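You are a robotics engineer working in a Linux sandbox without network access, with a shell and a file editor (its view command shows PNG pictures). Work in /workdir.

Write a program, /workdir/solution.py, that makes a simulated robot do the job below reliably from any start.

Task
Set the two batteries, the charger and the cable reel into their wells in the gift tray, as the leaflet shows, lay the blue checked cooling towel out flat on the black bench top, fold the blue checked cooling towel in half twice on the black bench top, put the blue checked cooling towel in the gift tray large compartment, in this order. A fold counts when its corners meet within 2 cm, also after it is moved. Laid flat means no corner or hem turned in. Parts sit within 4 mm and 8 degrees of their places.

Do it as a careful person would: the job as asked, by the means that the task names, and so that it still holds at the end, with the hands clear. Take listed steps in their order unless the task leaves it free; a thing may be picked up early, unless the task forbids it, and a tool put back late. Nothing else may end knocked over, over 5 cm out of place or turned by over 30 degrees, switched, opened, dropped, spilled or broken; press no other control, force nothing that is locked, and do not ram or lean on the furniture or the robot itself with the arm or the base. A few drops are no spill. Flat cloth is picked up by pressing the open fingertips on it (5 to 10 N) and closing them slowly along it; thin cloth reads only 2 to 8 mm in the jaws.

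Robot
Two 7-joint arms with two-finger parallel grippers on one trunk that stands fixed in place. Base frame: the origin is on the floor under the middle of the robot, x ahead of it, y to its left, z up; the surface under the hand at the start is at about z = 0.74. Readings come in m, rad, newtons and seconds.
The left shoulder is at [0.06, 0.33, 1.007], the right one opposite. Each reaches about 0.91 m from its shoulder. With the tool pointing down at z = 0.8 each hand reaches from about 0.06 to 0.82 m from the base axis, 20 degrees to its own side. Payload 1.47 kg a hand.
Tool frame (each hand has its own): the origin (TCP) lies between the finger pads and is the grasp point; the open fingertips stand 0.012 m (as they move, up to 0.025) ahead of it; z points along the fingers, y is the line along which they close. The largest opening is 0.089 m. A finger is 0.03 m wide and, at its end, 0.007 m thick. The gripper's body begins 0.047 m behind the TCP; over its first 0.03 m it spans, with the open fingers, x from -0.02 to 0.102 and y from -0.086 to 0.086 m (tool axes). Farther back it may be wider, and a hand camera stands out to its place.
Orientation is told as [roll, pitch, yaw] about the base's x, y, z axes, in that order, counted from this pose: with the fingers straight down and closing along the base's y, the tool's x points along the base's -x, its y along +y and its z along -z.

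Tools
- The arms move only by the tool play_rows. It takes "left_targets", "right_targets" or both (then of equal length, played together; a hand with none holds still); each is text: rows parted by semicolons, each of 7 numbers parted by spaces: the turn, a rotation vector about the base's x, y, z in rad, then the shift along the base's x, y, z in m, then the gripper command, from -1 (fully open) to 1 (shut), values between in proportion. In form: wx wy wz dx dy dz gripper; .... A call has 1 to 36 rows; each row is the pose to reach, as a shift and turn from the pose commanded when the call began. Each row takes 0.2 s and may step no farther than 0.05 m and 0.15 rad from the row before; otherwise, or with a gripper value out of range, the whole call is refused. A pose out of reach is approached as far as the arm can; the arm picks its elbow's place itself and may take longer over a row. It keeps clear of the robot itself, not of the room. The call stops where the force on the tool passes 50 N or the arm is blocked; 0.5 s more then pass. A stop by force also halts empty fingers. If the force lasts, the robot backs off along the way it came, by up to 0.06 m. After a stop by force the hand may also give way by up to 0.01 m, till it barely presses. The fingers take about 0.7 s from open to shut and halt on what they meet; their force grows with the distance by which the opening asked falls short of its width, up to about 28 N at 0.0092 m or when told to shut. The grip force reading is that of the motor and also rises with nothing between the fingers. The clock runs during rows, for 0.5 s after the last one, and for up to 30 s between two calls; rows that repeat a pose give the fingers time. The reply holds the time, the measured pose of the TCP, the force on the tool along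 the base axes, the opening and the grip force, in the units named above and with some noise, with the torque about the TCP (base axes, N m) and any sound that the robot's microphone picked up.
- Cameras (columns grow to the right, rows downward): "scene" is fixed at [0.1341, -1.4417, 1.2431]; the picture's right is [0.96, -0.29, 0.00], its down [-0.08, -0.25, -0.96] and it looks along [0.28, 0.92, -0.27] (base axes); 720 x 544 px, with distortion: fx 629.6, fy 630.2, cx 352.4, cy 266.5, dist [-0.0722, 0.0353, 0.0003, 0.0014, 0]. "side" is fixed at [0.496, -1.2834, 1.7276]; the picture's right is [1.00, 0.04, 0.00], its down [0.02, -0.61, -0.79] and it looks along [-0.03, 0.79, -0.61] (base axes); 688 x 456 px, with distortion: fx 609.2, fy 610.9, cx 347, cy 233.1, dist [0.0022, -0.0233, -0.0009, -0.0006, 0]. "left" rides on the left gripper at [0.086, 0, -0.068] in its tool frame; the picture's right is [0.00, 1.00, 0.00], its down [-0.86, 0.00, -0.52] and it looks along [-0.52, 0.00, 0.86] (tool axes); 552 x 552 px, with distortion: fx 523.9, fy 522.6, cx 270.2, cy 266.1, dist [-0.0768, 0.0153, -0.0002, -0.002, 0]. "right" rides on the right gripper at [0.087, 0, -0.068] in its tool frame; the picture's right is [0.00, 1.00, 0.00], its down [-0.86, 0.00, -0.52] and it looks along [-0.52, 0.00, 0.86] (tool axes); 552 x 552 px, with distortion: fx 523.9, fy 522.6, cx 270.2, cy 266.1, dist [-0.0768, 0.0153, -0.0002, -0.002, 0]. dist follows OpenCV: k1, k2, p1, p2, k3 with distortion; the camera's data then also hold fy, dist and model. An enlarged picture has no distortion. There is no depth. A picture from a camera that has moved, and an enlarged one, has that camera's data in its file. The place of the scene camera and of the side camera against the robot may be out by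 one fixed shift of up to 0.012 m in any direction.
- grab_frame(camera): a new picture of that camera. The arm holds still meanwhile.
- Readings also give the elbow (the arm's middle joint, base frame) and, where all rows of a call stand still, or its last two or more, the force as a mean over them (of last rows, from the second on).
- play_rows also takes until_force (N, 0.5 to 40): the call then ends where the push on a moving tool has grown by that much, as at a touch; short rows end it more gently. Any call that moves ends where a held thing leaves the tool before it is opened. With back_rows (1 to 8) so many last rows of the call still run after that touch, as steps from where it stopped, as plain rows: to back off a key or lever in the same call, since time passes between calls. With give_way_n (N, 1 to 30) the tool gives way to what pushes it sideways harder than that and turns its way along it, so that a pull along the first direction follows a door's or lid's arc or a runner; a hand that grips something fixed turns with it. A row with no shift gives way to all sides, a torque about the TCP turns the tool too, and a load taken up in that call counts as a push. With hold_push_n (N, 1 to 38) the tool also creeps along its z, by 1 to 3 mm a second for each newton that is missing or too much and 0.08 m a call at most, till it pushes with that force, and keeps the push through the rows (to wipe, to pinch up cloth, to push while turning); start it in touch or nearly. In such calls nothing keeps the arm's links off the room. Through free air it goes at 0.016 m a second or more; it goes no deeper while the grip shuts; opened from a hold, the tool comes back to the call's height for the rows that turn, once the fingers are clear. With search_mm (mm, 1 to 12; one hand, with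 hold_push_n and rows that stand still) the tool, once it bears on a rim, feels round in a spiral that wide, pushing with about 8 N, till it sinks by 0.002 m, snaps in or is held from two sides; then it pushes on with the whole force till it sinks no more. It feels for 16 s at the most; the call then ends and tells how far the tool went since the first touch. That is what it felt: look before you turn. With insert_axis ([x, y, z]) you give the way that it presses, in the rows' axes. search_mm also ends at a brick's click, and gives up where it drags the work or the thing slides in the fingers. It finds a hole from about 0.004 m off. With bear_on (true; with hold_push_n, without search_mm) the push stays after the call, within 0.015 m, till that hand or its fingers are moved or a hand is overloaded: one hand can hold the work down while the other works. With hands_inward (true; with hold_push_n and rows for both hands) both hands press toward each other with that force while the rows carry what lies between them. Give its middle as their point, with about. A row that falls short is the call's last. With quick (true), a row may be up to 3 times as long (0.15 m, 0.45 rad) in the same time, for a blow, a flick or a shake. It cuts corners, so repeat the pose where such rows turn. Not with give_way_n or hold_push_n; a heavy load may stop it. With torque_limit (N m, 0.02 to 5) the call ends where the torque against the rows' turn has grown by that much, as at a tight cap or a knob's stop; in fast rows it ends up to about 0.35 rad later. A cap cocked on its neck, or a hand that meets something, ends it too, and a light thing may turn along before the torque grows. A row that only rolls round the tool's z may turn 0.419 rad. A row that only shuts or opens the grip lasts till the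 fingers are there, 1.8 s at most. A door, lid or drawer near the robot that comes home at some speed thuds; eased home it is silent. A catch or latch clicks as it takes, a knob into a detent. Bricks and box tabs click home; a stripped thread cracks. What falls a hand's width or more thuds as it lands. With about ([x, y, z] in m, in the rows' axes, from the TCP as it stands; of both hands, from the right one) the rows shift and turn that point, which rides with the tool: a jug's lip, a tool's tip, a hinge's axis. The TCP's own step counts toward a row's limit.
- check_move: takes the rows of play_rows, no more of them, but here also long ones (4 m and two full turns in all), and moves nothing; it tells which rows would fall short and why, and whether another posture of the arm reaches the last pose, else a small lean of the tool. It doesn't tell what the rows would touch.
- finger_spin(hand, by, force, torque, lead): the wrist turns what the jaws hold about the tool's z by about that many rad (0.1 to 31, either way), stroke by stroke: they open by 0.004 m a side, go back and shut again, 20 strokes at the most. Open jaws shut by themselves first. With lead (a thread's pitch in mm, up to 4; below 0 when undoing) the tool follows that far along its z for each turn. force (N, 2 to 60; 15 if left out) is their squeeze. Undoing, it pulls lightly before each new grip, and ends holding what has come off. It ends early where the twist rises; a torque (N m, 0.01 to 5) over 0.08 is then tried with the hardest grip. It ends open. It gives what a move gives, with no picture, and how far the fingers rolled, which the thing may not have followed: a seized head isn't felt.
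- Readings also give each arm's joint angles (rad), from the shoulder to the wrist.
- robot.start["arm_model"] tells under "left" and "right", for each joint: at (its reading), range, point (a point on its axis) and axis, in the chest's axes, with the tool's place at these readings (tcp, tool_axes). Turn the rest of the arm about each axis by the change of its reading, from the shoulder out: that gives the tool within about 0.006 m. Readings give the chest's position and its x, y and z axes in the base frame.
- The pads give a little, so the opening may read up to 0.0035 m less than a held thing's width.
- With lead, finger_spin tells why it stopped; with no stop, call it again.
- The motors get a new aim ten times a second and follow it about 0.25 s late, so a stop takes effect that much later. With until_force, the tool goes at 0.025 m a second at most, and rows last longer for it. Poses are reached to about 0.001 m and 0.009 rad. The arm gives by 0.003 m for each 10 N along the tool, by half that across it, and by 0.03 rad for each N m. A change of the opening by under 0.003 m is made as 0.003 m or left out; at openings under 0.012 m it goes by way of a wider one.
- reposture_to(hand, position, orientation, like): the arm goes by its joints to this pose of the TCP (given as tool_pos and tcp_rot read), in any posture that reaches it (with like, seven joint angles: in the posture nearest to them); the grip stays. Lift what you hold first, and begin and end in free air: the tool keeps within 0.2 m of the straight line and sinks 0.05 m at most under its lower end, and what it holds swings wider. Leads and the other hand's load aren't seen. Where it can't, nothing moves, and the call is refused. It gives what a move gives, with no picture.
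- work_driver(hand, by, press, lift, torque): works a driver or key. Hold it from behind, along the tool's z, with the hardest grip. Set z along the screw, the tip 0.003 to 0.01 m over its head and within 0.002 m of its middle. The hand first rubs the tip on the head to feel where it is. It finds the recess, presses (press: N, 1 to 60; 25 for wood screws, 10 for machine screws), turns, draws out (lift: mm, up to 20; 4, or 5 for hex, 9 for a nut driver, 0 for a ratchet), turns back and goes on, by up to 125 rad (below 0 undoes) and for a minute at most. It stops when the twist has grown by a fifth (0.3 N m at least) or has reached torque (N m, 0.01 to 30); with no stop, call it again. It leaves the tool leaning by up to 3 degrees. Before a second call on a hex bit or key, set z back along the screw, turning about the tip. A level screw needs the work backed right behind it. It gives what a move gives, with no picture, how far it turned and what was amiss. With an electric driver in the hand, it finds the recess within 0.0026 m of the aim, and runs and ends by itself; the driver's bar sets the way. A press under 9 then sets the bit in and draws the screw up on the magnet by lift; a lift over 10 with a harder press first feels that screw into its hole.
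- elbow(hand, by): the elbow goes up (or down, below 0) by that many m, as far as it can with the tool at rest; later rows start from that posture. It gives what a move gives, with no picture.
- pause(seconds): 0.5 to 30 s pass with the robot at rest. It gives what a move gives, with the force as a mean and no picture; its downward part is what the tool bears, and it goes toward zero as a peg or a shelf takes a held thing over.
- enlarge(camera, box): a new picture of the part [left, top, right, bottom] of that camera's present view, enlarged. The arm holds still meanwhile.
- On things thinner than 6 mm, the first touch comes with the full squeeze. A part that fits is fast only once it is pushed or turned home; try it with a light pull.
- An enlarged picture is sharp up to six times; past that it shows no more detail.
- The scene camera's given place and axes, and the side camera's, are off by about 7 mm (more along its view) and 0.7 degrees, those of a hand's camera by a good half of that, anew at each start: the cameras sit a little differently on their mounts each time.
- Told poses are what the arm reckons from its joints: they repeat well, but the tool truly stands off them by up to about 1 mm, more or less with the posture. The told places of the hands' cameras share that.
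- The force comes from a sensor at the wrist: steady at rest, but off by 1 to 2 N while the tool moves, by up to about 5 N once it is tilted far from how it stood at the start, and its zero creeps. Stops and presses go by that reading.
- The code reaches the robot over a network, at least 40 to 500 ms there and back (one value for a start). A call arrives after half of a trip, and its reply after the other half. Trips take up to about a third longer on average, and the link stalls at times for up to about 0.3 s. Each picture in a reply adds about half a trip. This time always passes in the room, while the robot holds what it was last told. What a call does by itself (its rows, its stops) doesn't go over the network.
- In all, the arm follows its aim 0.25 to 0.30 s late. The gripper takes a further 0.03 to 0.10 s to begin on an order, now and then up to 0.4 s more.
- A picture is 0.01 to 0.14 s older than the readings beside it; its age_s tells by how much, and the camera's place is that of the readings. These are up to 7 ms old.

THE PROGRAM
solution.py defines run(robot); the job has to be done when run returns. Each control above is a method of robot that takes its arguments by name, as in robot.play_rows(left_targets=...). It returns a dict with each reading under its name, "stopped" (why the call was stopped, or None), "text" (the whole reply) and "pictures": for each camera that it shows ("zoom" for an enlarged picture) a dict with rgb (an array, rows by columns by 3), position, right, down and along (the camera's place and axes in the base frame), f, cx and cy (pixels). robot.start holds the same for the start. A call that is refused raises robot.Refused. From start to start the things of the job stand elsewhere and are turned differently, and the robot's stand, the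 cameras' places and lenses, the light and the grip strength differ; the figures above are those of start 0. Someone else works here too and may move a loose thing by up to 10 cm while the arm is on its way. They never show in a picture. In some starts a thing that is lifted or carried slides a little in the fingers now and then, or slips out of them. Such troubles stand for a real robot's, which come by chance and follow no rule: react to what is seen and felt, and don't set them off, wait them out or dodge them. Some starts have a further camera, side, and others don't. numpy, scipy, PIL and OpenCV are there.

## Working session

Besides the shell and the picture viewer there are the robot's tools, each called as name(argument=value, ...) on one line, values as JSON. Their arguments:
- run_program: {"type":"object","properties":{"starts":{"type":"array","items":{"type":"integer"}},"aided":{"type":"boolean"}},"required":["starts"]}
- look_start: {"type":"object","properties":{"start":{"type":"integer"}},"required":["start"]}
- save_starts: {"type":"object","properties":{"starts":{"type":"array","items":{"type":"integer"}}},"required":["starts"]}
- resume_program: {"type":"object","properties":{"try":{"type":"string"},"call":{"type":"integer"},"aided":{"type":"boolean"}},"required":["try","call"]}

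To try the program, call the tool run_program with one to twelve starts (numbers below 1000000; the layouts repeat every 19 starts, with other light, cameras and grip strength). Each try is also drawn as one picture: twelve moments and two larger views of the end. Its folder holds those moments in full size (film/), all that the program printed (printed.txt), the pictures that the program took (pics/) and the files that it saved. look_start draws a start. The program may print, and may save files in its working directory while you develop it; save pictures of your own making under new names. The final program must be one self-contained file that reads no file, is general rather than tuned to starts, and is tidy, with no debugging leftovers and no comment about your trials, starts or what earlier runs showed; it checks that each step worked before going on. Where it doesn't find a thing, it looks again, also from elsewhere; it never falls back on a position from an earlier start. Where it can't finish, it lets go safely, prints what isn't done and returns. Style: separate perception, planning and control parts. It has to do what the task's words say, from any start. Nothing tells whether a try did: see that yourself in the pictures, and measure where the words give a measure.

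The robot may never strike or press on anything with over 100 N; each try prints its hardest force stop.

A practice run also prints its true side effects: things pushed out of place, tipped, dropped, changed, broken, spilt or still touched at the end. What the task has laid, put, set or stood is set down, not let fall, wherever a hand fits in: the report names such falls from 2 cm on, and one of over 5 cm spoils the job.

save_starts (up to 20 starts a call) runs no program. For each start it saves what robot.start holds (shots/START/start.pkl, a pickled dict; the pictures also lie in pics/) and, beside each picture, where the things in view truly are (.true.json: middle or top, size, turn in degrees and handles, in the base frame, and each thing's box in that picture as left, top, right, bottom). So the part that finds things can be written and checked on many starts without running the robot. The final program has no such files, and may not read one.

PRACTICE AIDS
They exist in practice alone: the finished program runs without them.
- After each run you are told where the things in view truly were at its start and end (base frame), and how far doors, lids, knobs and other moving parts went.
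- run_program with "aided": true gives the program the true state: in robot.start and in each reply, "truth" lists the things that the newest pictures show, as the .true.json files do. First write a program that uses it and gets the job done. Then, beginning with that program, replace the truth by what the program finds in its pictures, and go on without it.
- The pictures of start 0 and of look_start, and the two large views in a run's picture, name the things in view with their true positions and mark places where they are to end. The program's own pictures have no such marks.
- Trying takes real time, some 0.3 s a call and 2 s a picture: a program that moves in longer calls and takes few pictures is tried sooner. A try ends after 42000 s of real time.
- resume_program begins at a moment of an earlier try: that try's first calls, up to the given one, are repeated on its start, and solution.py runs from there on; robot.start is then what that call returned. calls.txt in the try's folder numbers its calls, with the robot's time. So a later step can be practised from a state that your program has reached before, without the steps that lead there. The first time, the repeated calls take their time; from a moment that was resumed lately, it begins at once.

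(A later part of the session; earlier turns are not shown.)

View /workdir/v/a.jpg

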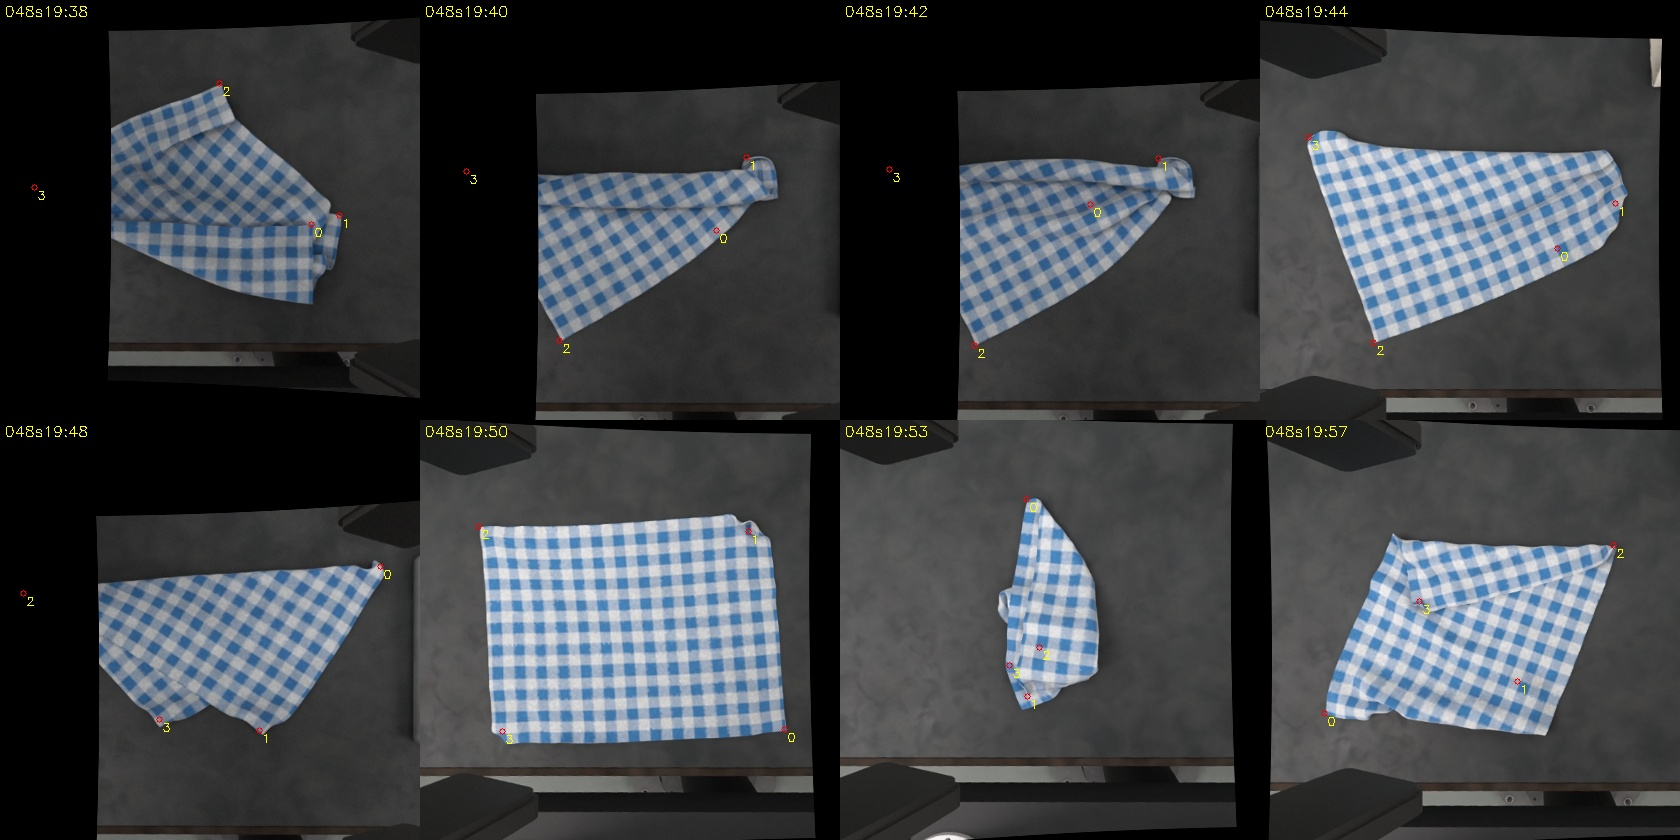

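```bash
cd /workdir/dev; ls; wc -l a_head.py b_see.py b_tray.py b_cloth.py c_plan.py c_cloth.py d_ctl.py e_parts.py e_cloth.py dbg2.py x5.py; cat mk.sh; cat x5.py; cat dbg2.py
```

```text
_st.py
a_head.py
b_cloth.py
b_see.py
b_tray.py
base0.py
c_cloth.py
c_ctl.py
c_plan.py
cz.py
d_ctl.py
dbg.py
dbg2.py
e1.py
e_cloth.py
e_parts.py
env.py
lay.py
ld.py
lg.sh
mix.py
mk.sh
mkr.py
mont.py
mounts.pkl
old
pl.sh
raw.py
sub.py
t1.py
t10.py
t11.py
t12.py
t13.py
t14.py
t15.py
t16.py
t17.py
t18.py
t19.py
t2.py
t20.py
t3.py
t4.py
t5.py
t6.py
t7.py
t8.py
t9.py
x1.py
x10.py
x11.py
x12.py
x13.py
x2.py
x3.py
x4.py
x5.py
x6.py
x7.py
x8.py
x9.py
   126 a_head.py
   223 b_see.py
   162 b_tray.py
   280 b_cloth.py
   126 c_plan.py
   226 c_cloth.py
   143 d_ctl.py
   297 e_parts.py
   489 e_cloth.py
   120 dbg2.py
     9 x5.py
  2201 total
#!/bin/bash
cd /workdir/dev; cat a_head.py b_see.py b_tray.py $(ls b_cloth.py 2>/dev/null) c_plan.py $(ls c_cloth.py 2>/dev/null) d_ctl.py e_parts.py $(ls e_cloth.py 2>/dev/null) dbg2.py "$@" > ../solution.py; python3 -m py_compile ../solution.py
_run = run
_ci = ClothHandler.__init__
def _init(s, b):
    _ci(s, b); note('edge', s.area.edge, s.area.middle, 'call', _D.calls); _D.area = s.area
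    pickle.dump((b.tray.centre, b.tray.yaw, b.eyes.mount, s.area.edge), open('state.pkl', 'wb'))
ClothHandler.__init__ = _init
trace(ClothHandler, 'shake_out'); trace(Folder, 'put_in_tray')
def run(robot):
    _run(Counting(robot)); note('END', _D.arms.reading['clock'], time.time() - T0)


# ---- debug layer (not in the final file)
import time, pickle
T0 = time.time()
np.set_printoptions(precision=3, suppress=True, linewidth=200)
def _fmt(x):
    if isinstance(x, (float, np.floating)): return "%.3f" % x
    if isinstance(x, (tuple, list)): return "(" + " ".join(_fmt(v) for v in x) + ")"
    return str(x)
def note(*a):
    with open("log.txt", "a") as f: f.write(" ".join(_fmt(x) for x in a) + "\n")
class _D: n = 0; calls = 0; truth = None; arms = None; area = None
_take0 = Arms._take
def _take(s, r): _D.arms = s; _take0(s, r)
Arms._take = _take
_move0 = Arms.move
def _move(s, paths, **k):
    r = _move0(s, paths, **k)
    for h, p in paths.items():
        g = p if isinstance(p, Pose) else list(p)[-1]
        if not r and 'hold_push_n' not in k and (np.linalg.norm(g.p - s.pose[h].p) > 0.009 or g.turn_to(s.pose[h]) > 0.05):
            note('SHORT', h, g.p, g.yaw, g.lean, s.pose[h].p, s.pose[h].yaw, s.pose[h].lean, s.reading[h + '_joint angles'])
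    if r and 'changed by as much' not in r: note('STOP', r, s.reading['clock'], *[s.pose[h].p for h in paths])
    return r
Arms.move = _move
def _look(s, hand):
    r = s.robot.grab_frame(camera=hand)
    pic = dict(r['pictures'][hand]); pic['truth'] = _D.truth = r.get('truth'); pic['mount'] = s.mount[hand]
    if _D.area: pic['area'] = (_D.area.edge, _D.area.tray.centre, _D.area.tray.yaw)
    pic['pose'] = {h: vars(p) for h, p in _D.arms.pose.items()}
    pickle.dump(pic, open('snap_%03d_%s.pkl' % (_D.n, hand), 'wb')); _D.n += 1
    return View(pic, s.mount[hand])
Eyes.look = _look
def trace(cls, *names):
    for name in names:
        def wrapped(*a, _f=getattr(cls, name), _n=name, **k):
            r = _f(*a, **k)
            d = (r.p, r.yaw, r.misfit * 1000) if isinstance(r, Part) else r if isinstance(r, (bool, float, type(None), np.bool_)) else type(r).__name__
            note('<', _n, 'snap', _D.n, 't %.0f real %.0f' % (_D.arms.reading['clock'], time.time() - T0), d)
            return r
        setattr(cls, name, wrapped)
_fm = fit_mount
def fit_mount(s):
    m, e = _fm(s); note('mount', s[0][1].kind.name, (m * 1000).round(1), e.round(1)); return m, e
trace(Bench, 'get_to_know')
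trace(PartSetter, 'try_to_set')
def check_held(e, tray, old, o):
    ts = [t for t in _D.truth or [] if e.kind.name in t['name']]
    t = min(ts, key=lambda t: np.linalg.norm(t['centre'] - e.p), default=None)
    note('held', e.kind.name[:3], _D.n - 1, t and ((t['centre'] - e.p) * 1000).round(1), t and t['tilt'], 'o', o, 'tray', ((tray.centre - old.centre) * 1000).round(1), tray.quality)
STILL = 1.0
def towel_truth():
    t = [t for t in _D.truth or [] if 'towel' in t['name']]
    if not t: return t
    c = np.array(t[0]['own_corners']); d = np.linalg.norm(c[:, None] - c, axis=2).max()
    return (str(c.round(3).tolist()).replace(' ', ''), t[0].get('lies_open'), 'spread %.0f' % (d * 1000) if d < 0.1 else '')
def resumed_bench(robot):
    """Rebuilds the program's state at a resumed moment from /workdir/dev/state."""
    b = Bench(robot)
    for h, sg in (('left', 1), ('right', -1)):
        j = robot.start[h + '_joint angles']
        b.arms.pose[h].yaw = wrap(b.arms.pose[h].yaw, angle_of(wrist_offset(h, b.arms.pose[h])) + sg * (math.pi + j[6]))
        if b.arms.opening(h) < 0.012 and robot.start[h + '_grip_force'] > 10: b.arms.pose[h].opening = 0.
    return b
LAPS = 4
mm = lambda v: (np.asarray(v) * 1000).round().astype(int)
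def tips():
    t = [t for t in _D.truth or [] if 'towel' in t['name']]
    if not t: return ''
    c = np.array(t[0]['own_corners']); D = np.linalg.norm(c[:, None] - c, axis=2); f = lambda v: '%d,%d,%d' % tuple(mm(v))
    if D.max() < .15: return ' '.join(f(v - [*c.mean(0)[:2], .741]) for v in c) + ' SPREAD %.0f' % (D.max() * 1000)
    o = np.argsort(c[:, 1]); return ' '.join('%d%d:%s z%d' % (*sorted(p), f(c[max(p)] - c[min(p)]), 1000 * c[p, 2].max() - 741) for p in (o[:2], o[2:]))
trace(Spreader, 'lay_out', 'lay_triangle', 'trail')
_sv = ClothHandler.survey
def _survey(s, *a, **k):
    _D.area = s.area
    r = _sv(s, *a, **k); sh = r.shape
    note('survey', _D.n - 1, 'call', _D.calls, r.area / TOWEL_LONG / TOWEL_SHORT, sh and ((sh.sides * 1000).round(), round(sh.ragged * 1000), [round(c.blunt * 1000) for c in sh.corners]), *((towel_truth() or []) if r.area > .07 or not sh else [tips()])); return r
ClothHandler.survey = _survey
def zoom(a, h, box=(176, 270, 376, 470)):
    r = a.robot.enlarge(camera=h, box=list(box))
    pic = dict(r['pictures']['zoom']); pic['truth'] = _D.truth = r.get('truth')
    pickle.dump(pic, open('snap_%03d_z%s.pkl' % (_D.n, h[0]), 'wb')); _D.n += 1
def peek(cloth, tag, hand='left'):
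    cloth.eyes.look(hand); note(tag, _D.n - 1, *(towel_truth() or []), *[(tips_of(cloth.arms.pose[h]), cloth.arms.force(h)) for h in HANDS if cloth.holds(h)])
class Counting:
    def __init__(s, robot): s._r = robot
    def __getattr__(s, n):
        v = getattr(s._r, n)
        if n in ('start', 'Refused'): return v
        def f(**k):
            _D.calls += 1; return v(**k)
        return f
def scene(c, p, half=45, cam='scene'):
    pic = c.arms.robot.grab_frame(camera=cam)['pictures'][cam]; u, v = View(pic).pixels(p)
    r = c.arms.robot.enlarge(camera=cam, box=[int(u - half), int(v - half), int(u + half), int(v + half)])
    pic = dict(r['pictures']['zoom']); pic['truth'] = _D.truth = r.get('truth')
    pickle.dump(pic, open('snap_%03d_zs.pkl' % _D.n, 'wb')); _D.n += 1
_tr0 = Arms.travel
def _travel(s, goals, clear=0.0):
    j0 = {h: s.reading[h + '_joint angles'] for h in goals}
    r = _tr0(s, goals, clear)
    for h in goals:
        j = s.reading[h + '_joint angles']
        if JOINTS and (abs(j[2]) > 0.7 or abs(j[4]) > 0.7): note('J', h, s.pose[h].p, s.pose[h].yaw, np.round(j0[h][:6], 1), np.round(j[:6], 1))
    return r
Arms.travel = _travel
JOINTS = False
def true_part(kind, xy):
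    ts = [t for t in _D.truth or [] if kind.name in t['name']]
    if kind is BATTERY and len(ts) > 1: return [(t['centre'], t['tilt']) for t in ts]
    return [(t['centre'], t['yaw'], t['tilt']) for t in ts]
trace(PartSetter, 'clear_tray', 'take_out')
def rel(tag, cloth=None, hand=None):
    """corners relative to the lowest one, mm"""
    t = [t for t in _D.truth or [] if 'towel' in t['name']]
    if not t: return note(tag, _D.n - 1, 'no truth')
    c = np.array(t[0]['own_corners']); d = np.linalg.norm(c[:, None] - c, axis=2).max()
    note(tag, _D.n - 1, c.mean(0)[:2], ' '.join('%d,%d,%d' % tuple(v) for v in ((c - [*c.mean(0)[:2], .741]) * 1000).round()), 'SPREAD %.0f' % (d * 1000))
```

```bash
cd /workdir/dev; cat e_cloth.py
```

```text
# ---------------------------------------------------------------- the job: handling cloth

class Slipped(Exception):
    """The towel is not where the hands expect it."""


class ClothHandler:
    """Sees, pinches, carries and releases the towel."""

    def __init__(self, bench):
        self.bench, self.arms, self.eyes = bench, bench.arms, bench.eyes
        self.area = WorkArea(bench.find_edge(), bench.tray)
        self.last_seen = self.area.centre + [0.1, 0.15]
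        self.facing = {}

    def sheet(self, view, z=CLOTH_Z):
        return Sheet(view, functools.partial(self.area.shows_bench, view), z)

    def view_from_above(self, hand, xy, distance):
        target = at_height(xy, BENCH_Z)
        yaws = SIDE[hand] * math.pi * np.array([0.5, 1.5, 1.0])
        poses = [viewpoint(hand, target, distance, yaw, self.bench.tray, tilt=0.45) for yaw in yaws]
        pose = next(filter(None, poses), None)
        if pose:
            self.arms.approach({hand: pose})
        return self.eyes.look(hand)

    def survey(self, distance=0.52, z=CLOTH_Z):
        """The whole towel as seen from above; it is searched for where it is not in its last place."""
        shifts = itertools.product((0.0, 0.25), (0.0, 0.3, -0.3))
        for xy in [self.last_seen] + [self.area.centre + shift for shift in shifts]:
            for _ in range(3):
                sheet = self.sheet(self.view_from_above(self.free_hand_for(xy), xy, distance), z)
                if sheet.area < 0.003:
                    break
                aim, xy = xy, (sheet.outline.min(axis=0) + sheet.outline.max(axis=0)) / 2
                if np.linalg.norm(xy - aim) < 0.05:
                    break
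            if sheet.area > 0.003:
                self.last_seen = xy
                return sheet
        raise Unfinished("the towel was not found")

    def free_hand_for(self, xy):
        """The hand that is nearer to a place, after the other has made room."""
        hand, other = HANDS if xy[1] > -0.09 else HANDS[::-1]
        self.bench.park(other)
        return hand

    def hover_over(self, grip, spots, yaws):
        """Brings open hands over spots on the towel's edge and returns these as seen from there."""
        self.arms.approach({hand: grip.start(hand, spot, yaws[hand]).shifted(0.075 * UP).but(opening=FULL_OPENING)
                            for hand, spot in spots.items()})
        seen = {}
        for hand, spot in spots.items():
            sheet = self.sheet(self.eyes.look(hand))
            if not len(sheet.outline) or np.linalg.norm(sheet.outline - spot.p, axis=1).min() > 0.022:
                raise Slipped
            seen[hand] = next((new for new in sheet.corners if new.score > 0.4 and new.gap_to(spot) < 0.015
                               and new.inward @ spot.inward > 0.9), spot)
            note("hover", hand, _D.n - 1, spot.p, (seen[hand].p - spot.p) * 1000, seen[hand].blunt * 1000, seen[hand].score)
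        return seen

    def press_on(self, grip, spots, yaws):
        """Sets the open fingertips down and tips each hand until both its fingers bear.

        Returns the grips as they then are, by hand."""
        arms, grips = self.arms, dict.fromkeys(spots, grip)
        starts = {hand: grip.start(hand, spot, yaws[hand]) for hand, spot in spots.items()}
        arms.move({hand: pose.shifted(0.02 * UP) for hand, pose in starts.items()}, step=0.02, settle=2)
        unloaded = {hand: arms.load(hand) for hand in spots}
        arms.move(starts, step=0.01)
        for _ in range(7):
            arms.move({hand: grips[hand].pose(hand, spot, yaws[hand], grip.opening, tips_of(arms.pose[hand])[2])
                       for hand, spot in spots.items()}, settle=3, hold_push_n=grip.push)
            levers = {hand: bearing_point(arms.load(hand) - unloaded[hand], arms.pose[hand]) @ spot.inward
                      for hand, spot in spots.items()}
            note("  touch", *[(grips[h].thick * 1000, tips_of(arms.pose[h])[2] * 1000, (arms.load(h) - unloaded[h])[2], levers[h] * 1000) for h in spots])
            uneven = [hand for hand in spots if not -0.05 < levers[hand] < 0.012]
            if not uneven:
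                break
            grips.update({hand: grips[hand].levelled(levers[hand]) for hand in uneven})
        return grips

    def take(self, grip, spots, yaws):
        return self.pinch(grip, self.hover_over(grip, spots, yaws), yaws)

    def pinch(self, grip, spots, yaws):
        """Pinches the towel at some spots and lifts them a little. Returns the hands' poses at the pinch."""
        arms = self.arms
        grips = self.press_on(grip, spots, yaws)
        arms.move({hand: grips[hand].closing(hand, spot, yaws[hand], tips_of(arms.pose[hand])[2])
                   for hand, spot in spots.items()}, hold_push_n=grip.push)
        arms.move({hand: arms.pose[hand].shifted(0.002 * UP) for hand in spots})
        arms.move({hand: arms.pose[hand].but(opening=0.0) for hand in spots})
        note("pinched", *[arms.opening(hand) * 1000 for hand in spots])
        pinched = {hand: arms.pose[hand] for hand in spots}
        self.carry({hand: tip_pose(hand, tips_of(pose) + at_height(spots[hand].inward * 0.003, 0.0), 0.02, pose.yaw)
                    for hand, pose in pinched.items()})
        self.facing.update({hand: yaws[hand] - angle_of(spot.inward) for hand, spot in spots.items()})
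        return pinched

    def yaw_for(self, hand, inner):
        """The yaw that has a hand's inner finger on the given side."""
        return wrap(inner + self.facing[hand], middle_yaw(hand, self.area.centre))

    def holds(self, hand):
        return self.arms.pose[hand].opening == 0 and self.arms.opening(hand) > 0.0004

    def carry(self, paths, step=0.03, **options):
        """Moves hands that hold the towel, and sees that they still do."""
        stopped = self.arms.move(paths, step=step, **options)
        if stopped or not all(map(self.holds, paths)):
            note("slipped", *[self.arms.opening(hand) * 1000 for hand in paths])
            raise Slipped

    def release(self, *hands, opening=0.05):
        arms = self.arms
        arms.move({hand: arms.pose[hand].but(opening=opening) for hand in hands}, jaw=0.012)
        arms.move({hand: arms.pose[hand].at_z(max(arms.pose[hand].p[2], 0.85)) for hand in hands})

    def put_down(self):
        """Lays whatever the hands still hold down in the work area and lets it go."""
        arms, area = self.arms, self.area
        holding = list(filter(self.holds, HANDS))
        for hand in set(HANDS) - set(holding[:1]):
            self.release(hand)
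            self.bench.park(hand)
        for hand in holding[:1]:
            now = arms.pose[hand]
            line = laying_line(area.centre - [0.06, 0.0], area.centre + [0.14, 0.0], 0.2)
            stations = [(now.p[:2], HANGING), (line[0][0], HANGING), *line]
            arms.move({hand: [tip_pose(hand, xy, max(height, 0.03), now.yaw) for xy, height in stations]}, step=0.03)
            self.release(hand)
            self.last_seen = area.centre

    def let_go(self):
        """Lowers what the hands still hold to just above the bench or the tray, and releases it there."""
        for hand in (hand for hand in HANDS if self.arms.pose[hand].opening == 0):
            pose = self.arms.pose[hand]
            if self.holds(hand):
                self.arms.move({hand: pose.at_z(min(pose.p[2], 0.81 if self.area.tray.covers(pose.p, 0.05) else 0.785))})
            self.release(hand)

    def shake_out(self):
        """Hangs the towel from a pleat in its top layer, which undoes its folds, and lays it in the work area."""
        for _ in range(4):
            view = self.view_from_above(self.free_hand_for(self.last_seen), self.last_seen, 0.45)
            cloth = blue_cloth(view, self.area.tray)
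            hand, spot = pleat_spot(cloth, self.area.tray) if len(cloth) > 500 else (None, None)
            if hand is None:
                return
            yaw = jaw_yaw(hand, spot)
            self.bench.park(HANDS[hand == "left"])
            self.arms.approach({hand: PLEAT_GRIP.start(hand, spot, yaw).shifted(0.08 * UP)})
            try:
                self.pinch(PLEAT_GRIP, {hand: spot}, {hand: yaw})
                return self.put_down()
            except Slipped:
                self.let_go()

    def brush(self, hand, start, end, gap):
        """Passes the closed fingers over the cloth, `gap` above the bench, to turn a hem back out."""
        arms, yaw = self.arms, jaw_yaw(hand, Corner(end, unit(start - end)))
        first = tip_pose(hand, start, gap, yaw)
        arms.approach({hand: first.shifted(0.035 * UP)})
        arms.move({hand: first}, step=0.012)
        arms.move({hand: tip_pose(hand, end, gap, yaw)}, step=0.005, until_force=5)
        arms.move({hand: arms.pose[hand].at_z(0.84)})

    def smooth(self, corners, layers, sweep=True):
        """Slides the top layer at some corners, given by hand with their shifts, and turns their tips back out."""
        def paths(heights):
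            return {hand: smoothing_path(hand, *corners[hand], heights[hand], sweep) for hand in corners}

        arms, push = self.arms, SMOOTHING_GRIP.push
        for hand in set(HANDS) - set(corners):
            self.bench.park(hand)
        starts = {hand: path[0] for hand, path in paths(dict.fromkeys(corners, 0.004 + 0.0015 * layers)).items()}
        arms.approach({hand: pose.shifted(0.03 * UP) for hand, pose in starts.items()})
        arms.move(starts, step=0.01, settle=2)
        arms.move(starts, settle=4, hold_push_n=push)
        note("  press", *[(tips_of(arms.pose[h])[2] * 1000, arms.force(h)) for h in corners])
        arms.move(paths({hand: tips_of(arms.pose[hand])[2] for hand in corners}), settle=1, hold_push_n=push)
        note("  slid", *[(tips_of(arms.pose[h])[2] * 1000, arms.force(h)) for h in corners])
        arms.move({hand: arms.pose[hand].at_z(0.84) for hand in corners})


# ---------------------------------------------------------------- the job: laying the towel out flat

class Spreader:
    """Gets two corners of a long edge into the hands and lays the towel out from them."""

    def __init__(self, cloth):
        self.cloth, self.arms, self.area = cloth, cloth.arms, cloth.area

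    def lay_flat(self):
        """Returns the towel as seen once it lies flat in the work area."""
        stroked = False
        for _ in range(16):
            sheet = self.cloth.survey()
            shape = sheet.shape
            if shape and shape.is_like(FLAT):
                doubtful = [corner for corner in shape.corners if corner.blunt > (0.0105 if stroked else 0.006)]
                if not doubtful and np.linalg.norm(shape.points.mean(axis=0) - self.area.centre) < 0.05:
                    return sheet
                if doubtful and not stroked:
                    for corner in doubtful:
                        hand = "left" if corner.p[1] > shape.points[:, 1].mean() else "right"
                        self.cloth.smooth({hand: (corner, np.zeros(2))}, layers=1)
                    stroked = True
                    continue
            stroked = False
            try:
                corners = near_corners(sheet, self.area)
                if corners:
                    self.turn_over(corners)
                else:
                    self.untangle(sheet)
            except Slipped:
                self.cloth.put_down()
        raise Unfinished("the towel does not lie flat")

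    def draw_taut(self, xy, inner):
        """Lifts the towel clear in both hands and draws them apart. Returns their distance and their yaws."""
        arms, cloth, height = self.arms, self.cloth, TOWEL_SHORT + 0.05
        apart = (arms.pose["left"].p - arms.pose["right"].p)[:2]
        span = min(np.linalg.norm(apart) - 0.02, 0.42)
        yaws = {hand: cloth.yaw_for(hand, inner[hand]) for hand in HANDS}
        closer = at_height(unit(apart) * 0.012, 0.0)
        cloth.carry({hand: within_reach(hand, arms.pose[hand].at_z(0.92).shifted(-SIDE[hand] * closer)) for hand in HANDS})
        cloth.carry(side_by_side(xy, height, span - 0.025, yaws), settle=2)
        slack = arms.force("right")[1] - arms.force("left")[1]
        while span < HANGING:
            cloth.carry(side_by_side(xy, height, span, yaws), settle=2)
            note("  span", span, arms.force("right")[1] - arms.force("left")[1] - slack)
            if arms.force("right")[1] - arms.force("left")[1] - slack > 1.0:
                break
            span += 0.008
        return span - 0.008, yaws

    def lay_out(self, left_inner):
        """Lays the towel down from the corners in both hands. False, with both held, if they are no neighbours."""
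        area, cloth = self.area, self.cloth
        span, yaws = self.draw_taut((area.near + 0.07, area.middle), {"left": left_inner, "right": -math.pi / 4})
        if span > 0.39:
            return False
        line = laying_line(np.array([area.near - 0.045, area.middle]), np.array([area.far - 0.02, area.middle]), 0.275)
        cloth.carry(as_paths([side_by_side(xy, height, span, yaws) for xy, height in line]))
        cloth.release(*HANDS)
        cloth.last_seen = area.centre
        return True

    def turn_over(self, corners):
        """Takes the near corners and lays the towel out anew, face down, with these at the far side."""
        self.cloth.take(CORNER_GRIP, corners, {hand: leading_yaw(hand, corner) for hand, corner in corners.items()})
        if not self.lay_out(math.pi / 4):
            raise Slipped

    def lay_triangle(self):
        """Lays the towel down folded along the diagonal that the hands hold, which shows its other two corners.

        False if what they hold is too short to be the diagonal."""
        area, y = self.area, max(self.area.right + 0.29, 0.05)
        span, yaws = self.draw_taut((area.near + 0.07, y), {"left": -math.pi / 2, "right": math.pi / 2})
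        line = laying_line(np.array([area.near, y]), np.array([area.near + 0.27, y]), 0.23)
        self.cloth.carry(as_paths([side_by_side(xy, max(height, 0.012), span, yaws) for xy, height in line]))
        self.cloth.last_seen = np.array([area.near + 0.17, y])
        return span > 0.34

    def untangle(self, sheet):
        """Hangs the towel from one corner, which shows another. With no corner to be seen, any tip will do."""
        cloth, area = self.cloth, self.area
        corner = next((c for c in sheet.corners if c.score > 1.0 and can_pinch("left", c, area.tray)), None)
        middle = sheet.outline.mean(axis=0)
        tips = sorted(sheet.outline[::10], key=lambda p: -np.linalg.norm(p - middle))
        first = corner or next((tip for tip in map(sheet.tip_at, tips) if can_pinch("left", tip, area.tray)), None)
        if first is None or not sheet.sure.all() and area.tray.covers(sheet.outline, 0.02).any():
            return cloth.shake_out()
        cloth.bench.park("right")
        note("first", bool(corner))
        cloth.take(CORNER_GRIP, {"left": first}, {"left": leading_yaw("left", first)})
        self.trail()
        if corner:
            self.take_second_corner()
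        else:
            cloth.release("left")

    def trail(self):
        """Hangs the towel from the left hand and lays it down lengthwise, its far end toward the right hand."""
        now, area, yaw = self.arms.pose["left"], self.area, self.cloth.yaw_for("left", -math.pi / 2)
        start = np.array([area.near + 0.17, max(area.right + 0.08, -0.12)])
        line = laying_line(start, start + [0.0, HANGING], HANGING - 0.04)
        self.cloth.carry({"left": [tip_pose("left", now.p[:2], 0.2, now.yaw), tip_pose("left", (start[0], now.p[1]), 0.45, yaw)]
                          + [tip_pose("left", xy, max(height, 0.02), yaw) for xy, height in line]})
        self.cloth.last_seen = start + [0.0, HANGING / 2]

    def take_second_corner(self):
        """With one corner in the left hand, the right takes corners until the two hold a long edge."""
        cloth, arms = self.cloth, self.arms
        for _ in range(3):
            held = arms.pose["left"].p[:2]
            sheet = cloth.sheet(cloth.view_from_above("right", (self.area.near + 0.14, held[1] - 0.31), 0.46))
            if not len(sheet.outline):
                raise Slipped
            note("second", _D.n - 1, [(c.score, np.linalg.norm(c.p - held)) for c in sheet.corners if c.score > 0.3], *(towel_truth() or []))
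            neighbour = next((c for c in sheet.corners if c.score > 0.6 and 0.325 < np.linalg.norm(c.p - held) < 0.39
                              and c.inward @ heading(angle_of(held - c.p) - math.pi / 4) > 0.9
                              and can_pinch("right", c, self.area.tray)), None)
            if neighbour:
                cloth.take(CORNER_GRIP, {"right": neighbour}, {"right": leading_yaw("right", neighbour)})
                if self.lay_out(math.pi / 4 if lies_on_top(sheet, neighbour) else -0.75 * math.pi):
                    return
            else:
                tip = sheet.tip_farthest_from(held)
                cloth.take(CORNER_GRIP, {"right": tip}, {"right": jaw_yaw("right", tip)})
            diagonal = self.lay_triangle()
            cloth.release("right")
            if not diagonal:
                break
        cloth.release("left")


# ---------------------------------------------------------------- the job: folding and packing the towel

class Folder:
    """Folds the flat towel twice and puts it in the tray."""

    def __init__(self, cloth, flat):
        self.cloth, self.arms, self.area = cloth, cloth.arms, cloth.area
        self.sheet, self.phases = flat, flat.corner_phases()

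    def lies_like(self, size, slack):
        return bool(self.sheet.shape) and self.sheet.shape.is_like(size, slack)

    def fold_twice(self):
        """Whether the towel has come to lie folded twice with its corners together."""
        for fold, unfolded in ((self.fold_lengthwise, FLAT), (self.fold_across, HALF)):
            for _ in range(4):
                note("==", fold.__name__)
                if fold():
                    break
                if not self.lies_like(unfolded, 0.016):
                    return False
            else:
                return False
        return True

    def fold_lengthwise(self):
        """Takes the far corners onto the near ones."""
        cloth, sheet = self.cloth, self.sheet
        near_right, far_right, far_left, near_left = map(sheet.corner_by_check, sheet.shape.corners, self.phases)
        spots, targets = {"left": far_left, "right": far_right}, {"left": near_left, "right": near_right}
        turns = {hand: -SIDE[hand] * math.pi / 2 for hand in HANDS}
        short = 0.007 * sheet.shape.middle_of("near").inward
        try:
            starts = cloth.take(CORNER_GRIP, spots, {hand: jaw_yaw(hand, spots[hand], turns[hand]) for hand in HANDS})
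            cloth.carry({hand: fold_arc(hand, starts[hand], target.p + 0.03 * target.inward + short, turns[hand],
                                        np.zeros(2), 0.1, 0.012) for hand, target in targets.items()}, step=0.02)
            cloth.release(*HANDS, opening=0.04)
            cloth.last_seen = (sheet.shape.points.mean(axis=0) + sheet.shape.middle_of("near").p) / 2
        except Slipped:
            cloth.let_go()
        return self.align(HALF, [near_left, near_right])

    def fold_across(self):
        """Takes the left end, both layers of it, onto the right end."""
        cloth, shape, grip = self.cloth, self.sheet.shape, TWO_LAYER_GRIP
        spot, target = shape.middle_of("left"), shape.middle_of("right")
        corner = self.sheet.outermost(shape.corners[0])
        turn = wrap(angle_of(-target.inward) - angle_of(spot.inward))
        try:
            start = cloth.take(grip, {"left": spot}, {"left": jaw_yaw("left", spot)})["left"]
            cloth.carry({"left": fold_arc("left", start, target.p + (grip.depth + 0.004) * target.inward, turn,
                                          -0.3 * target.inward, 0.09, 0.02)}, step=0.025)
            cloth.release("left", opening=0.04)
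            cloth.last_seen = (shape.points.mean(axis=0) + target.p) / 2
        except Slipped:
            cloth.let_go()
        self.sheet = cloth.survey(0.4)
        if not self.lies_like(QUARTER, 0.035):
            return False
        self.brush_flap(corner)
        return self.align(QUARTER, [corner])

    def brush_flap(self, corner):
        """The pinch leaves the flap's hem turned back: one hand holds the towel while the other brushes it out."""
        arms, (hold, strokes) = self.arms, brushing_plan(corner)
        arms.approach({"left": hold.shifted(0.05 * UP)})
        arms.move({"left": hold}, step=0.012)
        arms.move({"left": hold}, settle=3, hold_push_n=6, bear_on=True)
        for start, end in strokes:
            self.cloth.brush("right", start, end, 0.007)
        arms.move({"left": arms.pose["left"].at_z(0.85)})

    def align(self, size, lower):
        """Slides the corners that were turned over onto the lower ones, as these were noted. True if they meet."""
        layers = 2 if size is HALF else 4
        for lap in range(5):
            sheet = self.sheet = self.cloth.survey(0.45 if size is HALF else 0.36, BENCH_Z + 0.0015 * layers)
            if not self.lies_like(size, 0.035):
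                return False
            near_right, _, _, near_left = sheet.shape.corners
            if size is HALF:
                stacks = [sheet.stack_at(near_left, self.phases[2][::-1], 1, 2), sheet.stack_at(near_right, self.phases[1][::-1], 0, 2)]
            else:
                stacks = [sheet.stack_at(near_right, self.phases[3][::-1], 1, 3)]
            moves = [(top, offset_to_lower(top, outer, noted)) for (top, outer), noted in zip(stacks, lower)]
            note("align", *[(mm(s), t.score) for t, s in moves])
            moves = [move for move in moves if np.linalg.norm(move[1]) > 0.004 + 0.001 * lap or size is HALF and not lap]
            if not moves:
                return self.lies_like(size, 0.018)
            self.cloth.smooth(dict(zip(HANDS, moves)), layers)
        return False

    def put_in_tray(self):
        """Tows the towel by its closed corner, where all layers hang together. True if it then lies folded in the tray."""
        cloth, bench, shape, hand = self.cloth, self.cloth.bench, self.sheet.shape, "right"
        bench.park("left")
        bench.locate_tray()
        tray = self.area.tray = bench.tray
        corner, bearing = shape.corners[2], angle_of(shape.points[2] - shape.points[0])
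        for _ in range(5):
            note("== tow", corner.p, bearing)
            yaws = {hand: jaw_yaw(hand, corner, 1.5 * (tray.yaw + PACKED_BEARING - bearing))}
            try:
                if tray.covers(corner.p, 0.05):
                    self.arms.approach({hand: FOUR_LAYER_GRIP.start(hand, corner, yaws[hand]).shifted(0.075 * UP)})
                    start = cloth.pinch(FOUR_LAYER_GRIP, {hand: corner}, yaws)[hand]
                else:
                    start = cloth.take(FOUR_LAYER_GRIP, {hand: corner}, yaws)[hand]
                cloth.carry({hand: towing_path(hand, start, bearing, tray)}, step=0.025)
                cloth.release(hand, opening=0.04)
            except Slipped:
                cloth.let_go()
            grip = tips_of(self.arms.pose[hand])[:2]
            bearing += self.arms.pose[hand].yaw - yaws[hand]
            cloth.last_seen = grip - 0.1 * heading(bearing)
            seen = blue_cloth(cloth.view_from_above(hand, cloth.last_seen, 0.38), tray)
            note("packed", _D.n - 1, len(seen) and (bounding_box(seen), tray.local(seen).min(0), tray.local(seen).max(0)), *(towel_truth() or []))
            if not is_folded_twice(seen):
                break
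            if in_compartment(seen, tray):
                return self.align_in_tray(hand, leading_corner(seen, grip - 0.3 * heading(bearing))[0])
            corner, bearing = leading_corner(seen, grip)
            if not can_pinch(hand, corner, tray, FOUR_LAYER_GRIP):
                break
        return False

    def align_in_tray(self, hand, corner):
        """Draws the flap, which the way into the tray shifts, back onto the open corner. True if the corners meet."""
        cloth = self.cloth
        for lap in range(5):
            sheet = cloth.sheet(cloth.view_from_above(hand, corner.p + 0.08 * corner.inward, 0.36), TRAY_FLOOR + 0.006)
            top, corner = sheet.stack_at(corner, self.phases[3][::-1], 1, 3)
            shift = offset_to_lower(top, corner)
            note("align tray", _D.n - 1, mm(shift), top.score, tips())
            if np.linalg.norm(shift) < 0.005 + 0.001 * lap:
                return True
            cloth.smooth({hand: (top, shift)}, layers=7, sweep=False)
        return False


# ---------------------------------------------------------------- the whole job

def pack_towel(bench):
    cloth = ClothHandler(bench)
    for _ in range(LAPS):
        folder = Folder(cloth, Spreader(cloth).lay_flat())
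        folded = folder.fold_twice()
        if folded and folder.put_in_tray():
            return
        if folded or cloth.survey().area < 0.7 * TOWEL_LONG * TOWEL_SHORT:
            cloth.shake_out()
    raise Unfinished("the towel does not lie folded in the tray")


def run(robot):
    bench = Bench(robot)
    try:
        bench.get_to_know()
        PartSetter(bench).set_all()
        pack_towel(bench)
    except (Unfinished, robot.Refused) as trouble:
        print("Not done:", trouble)
    for hand in HANDS:
        bench.park(hand)
```

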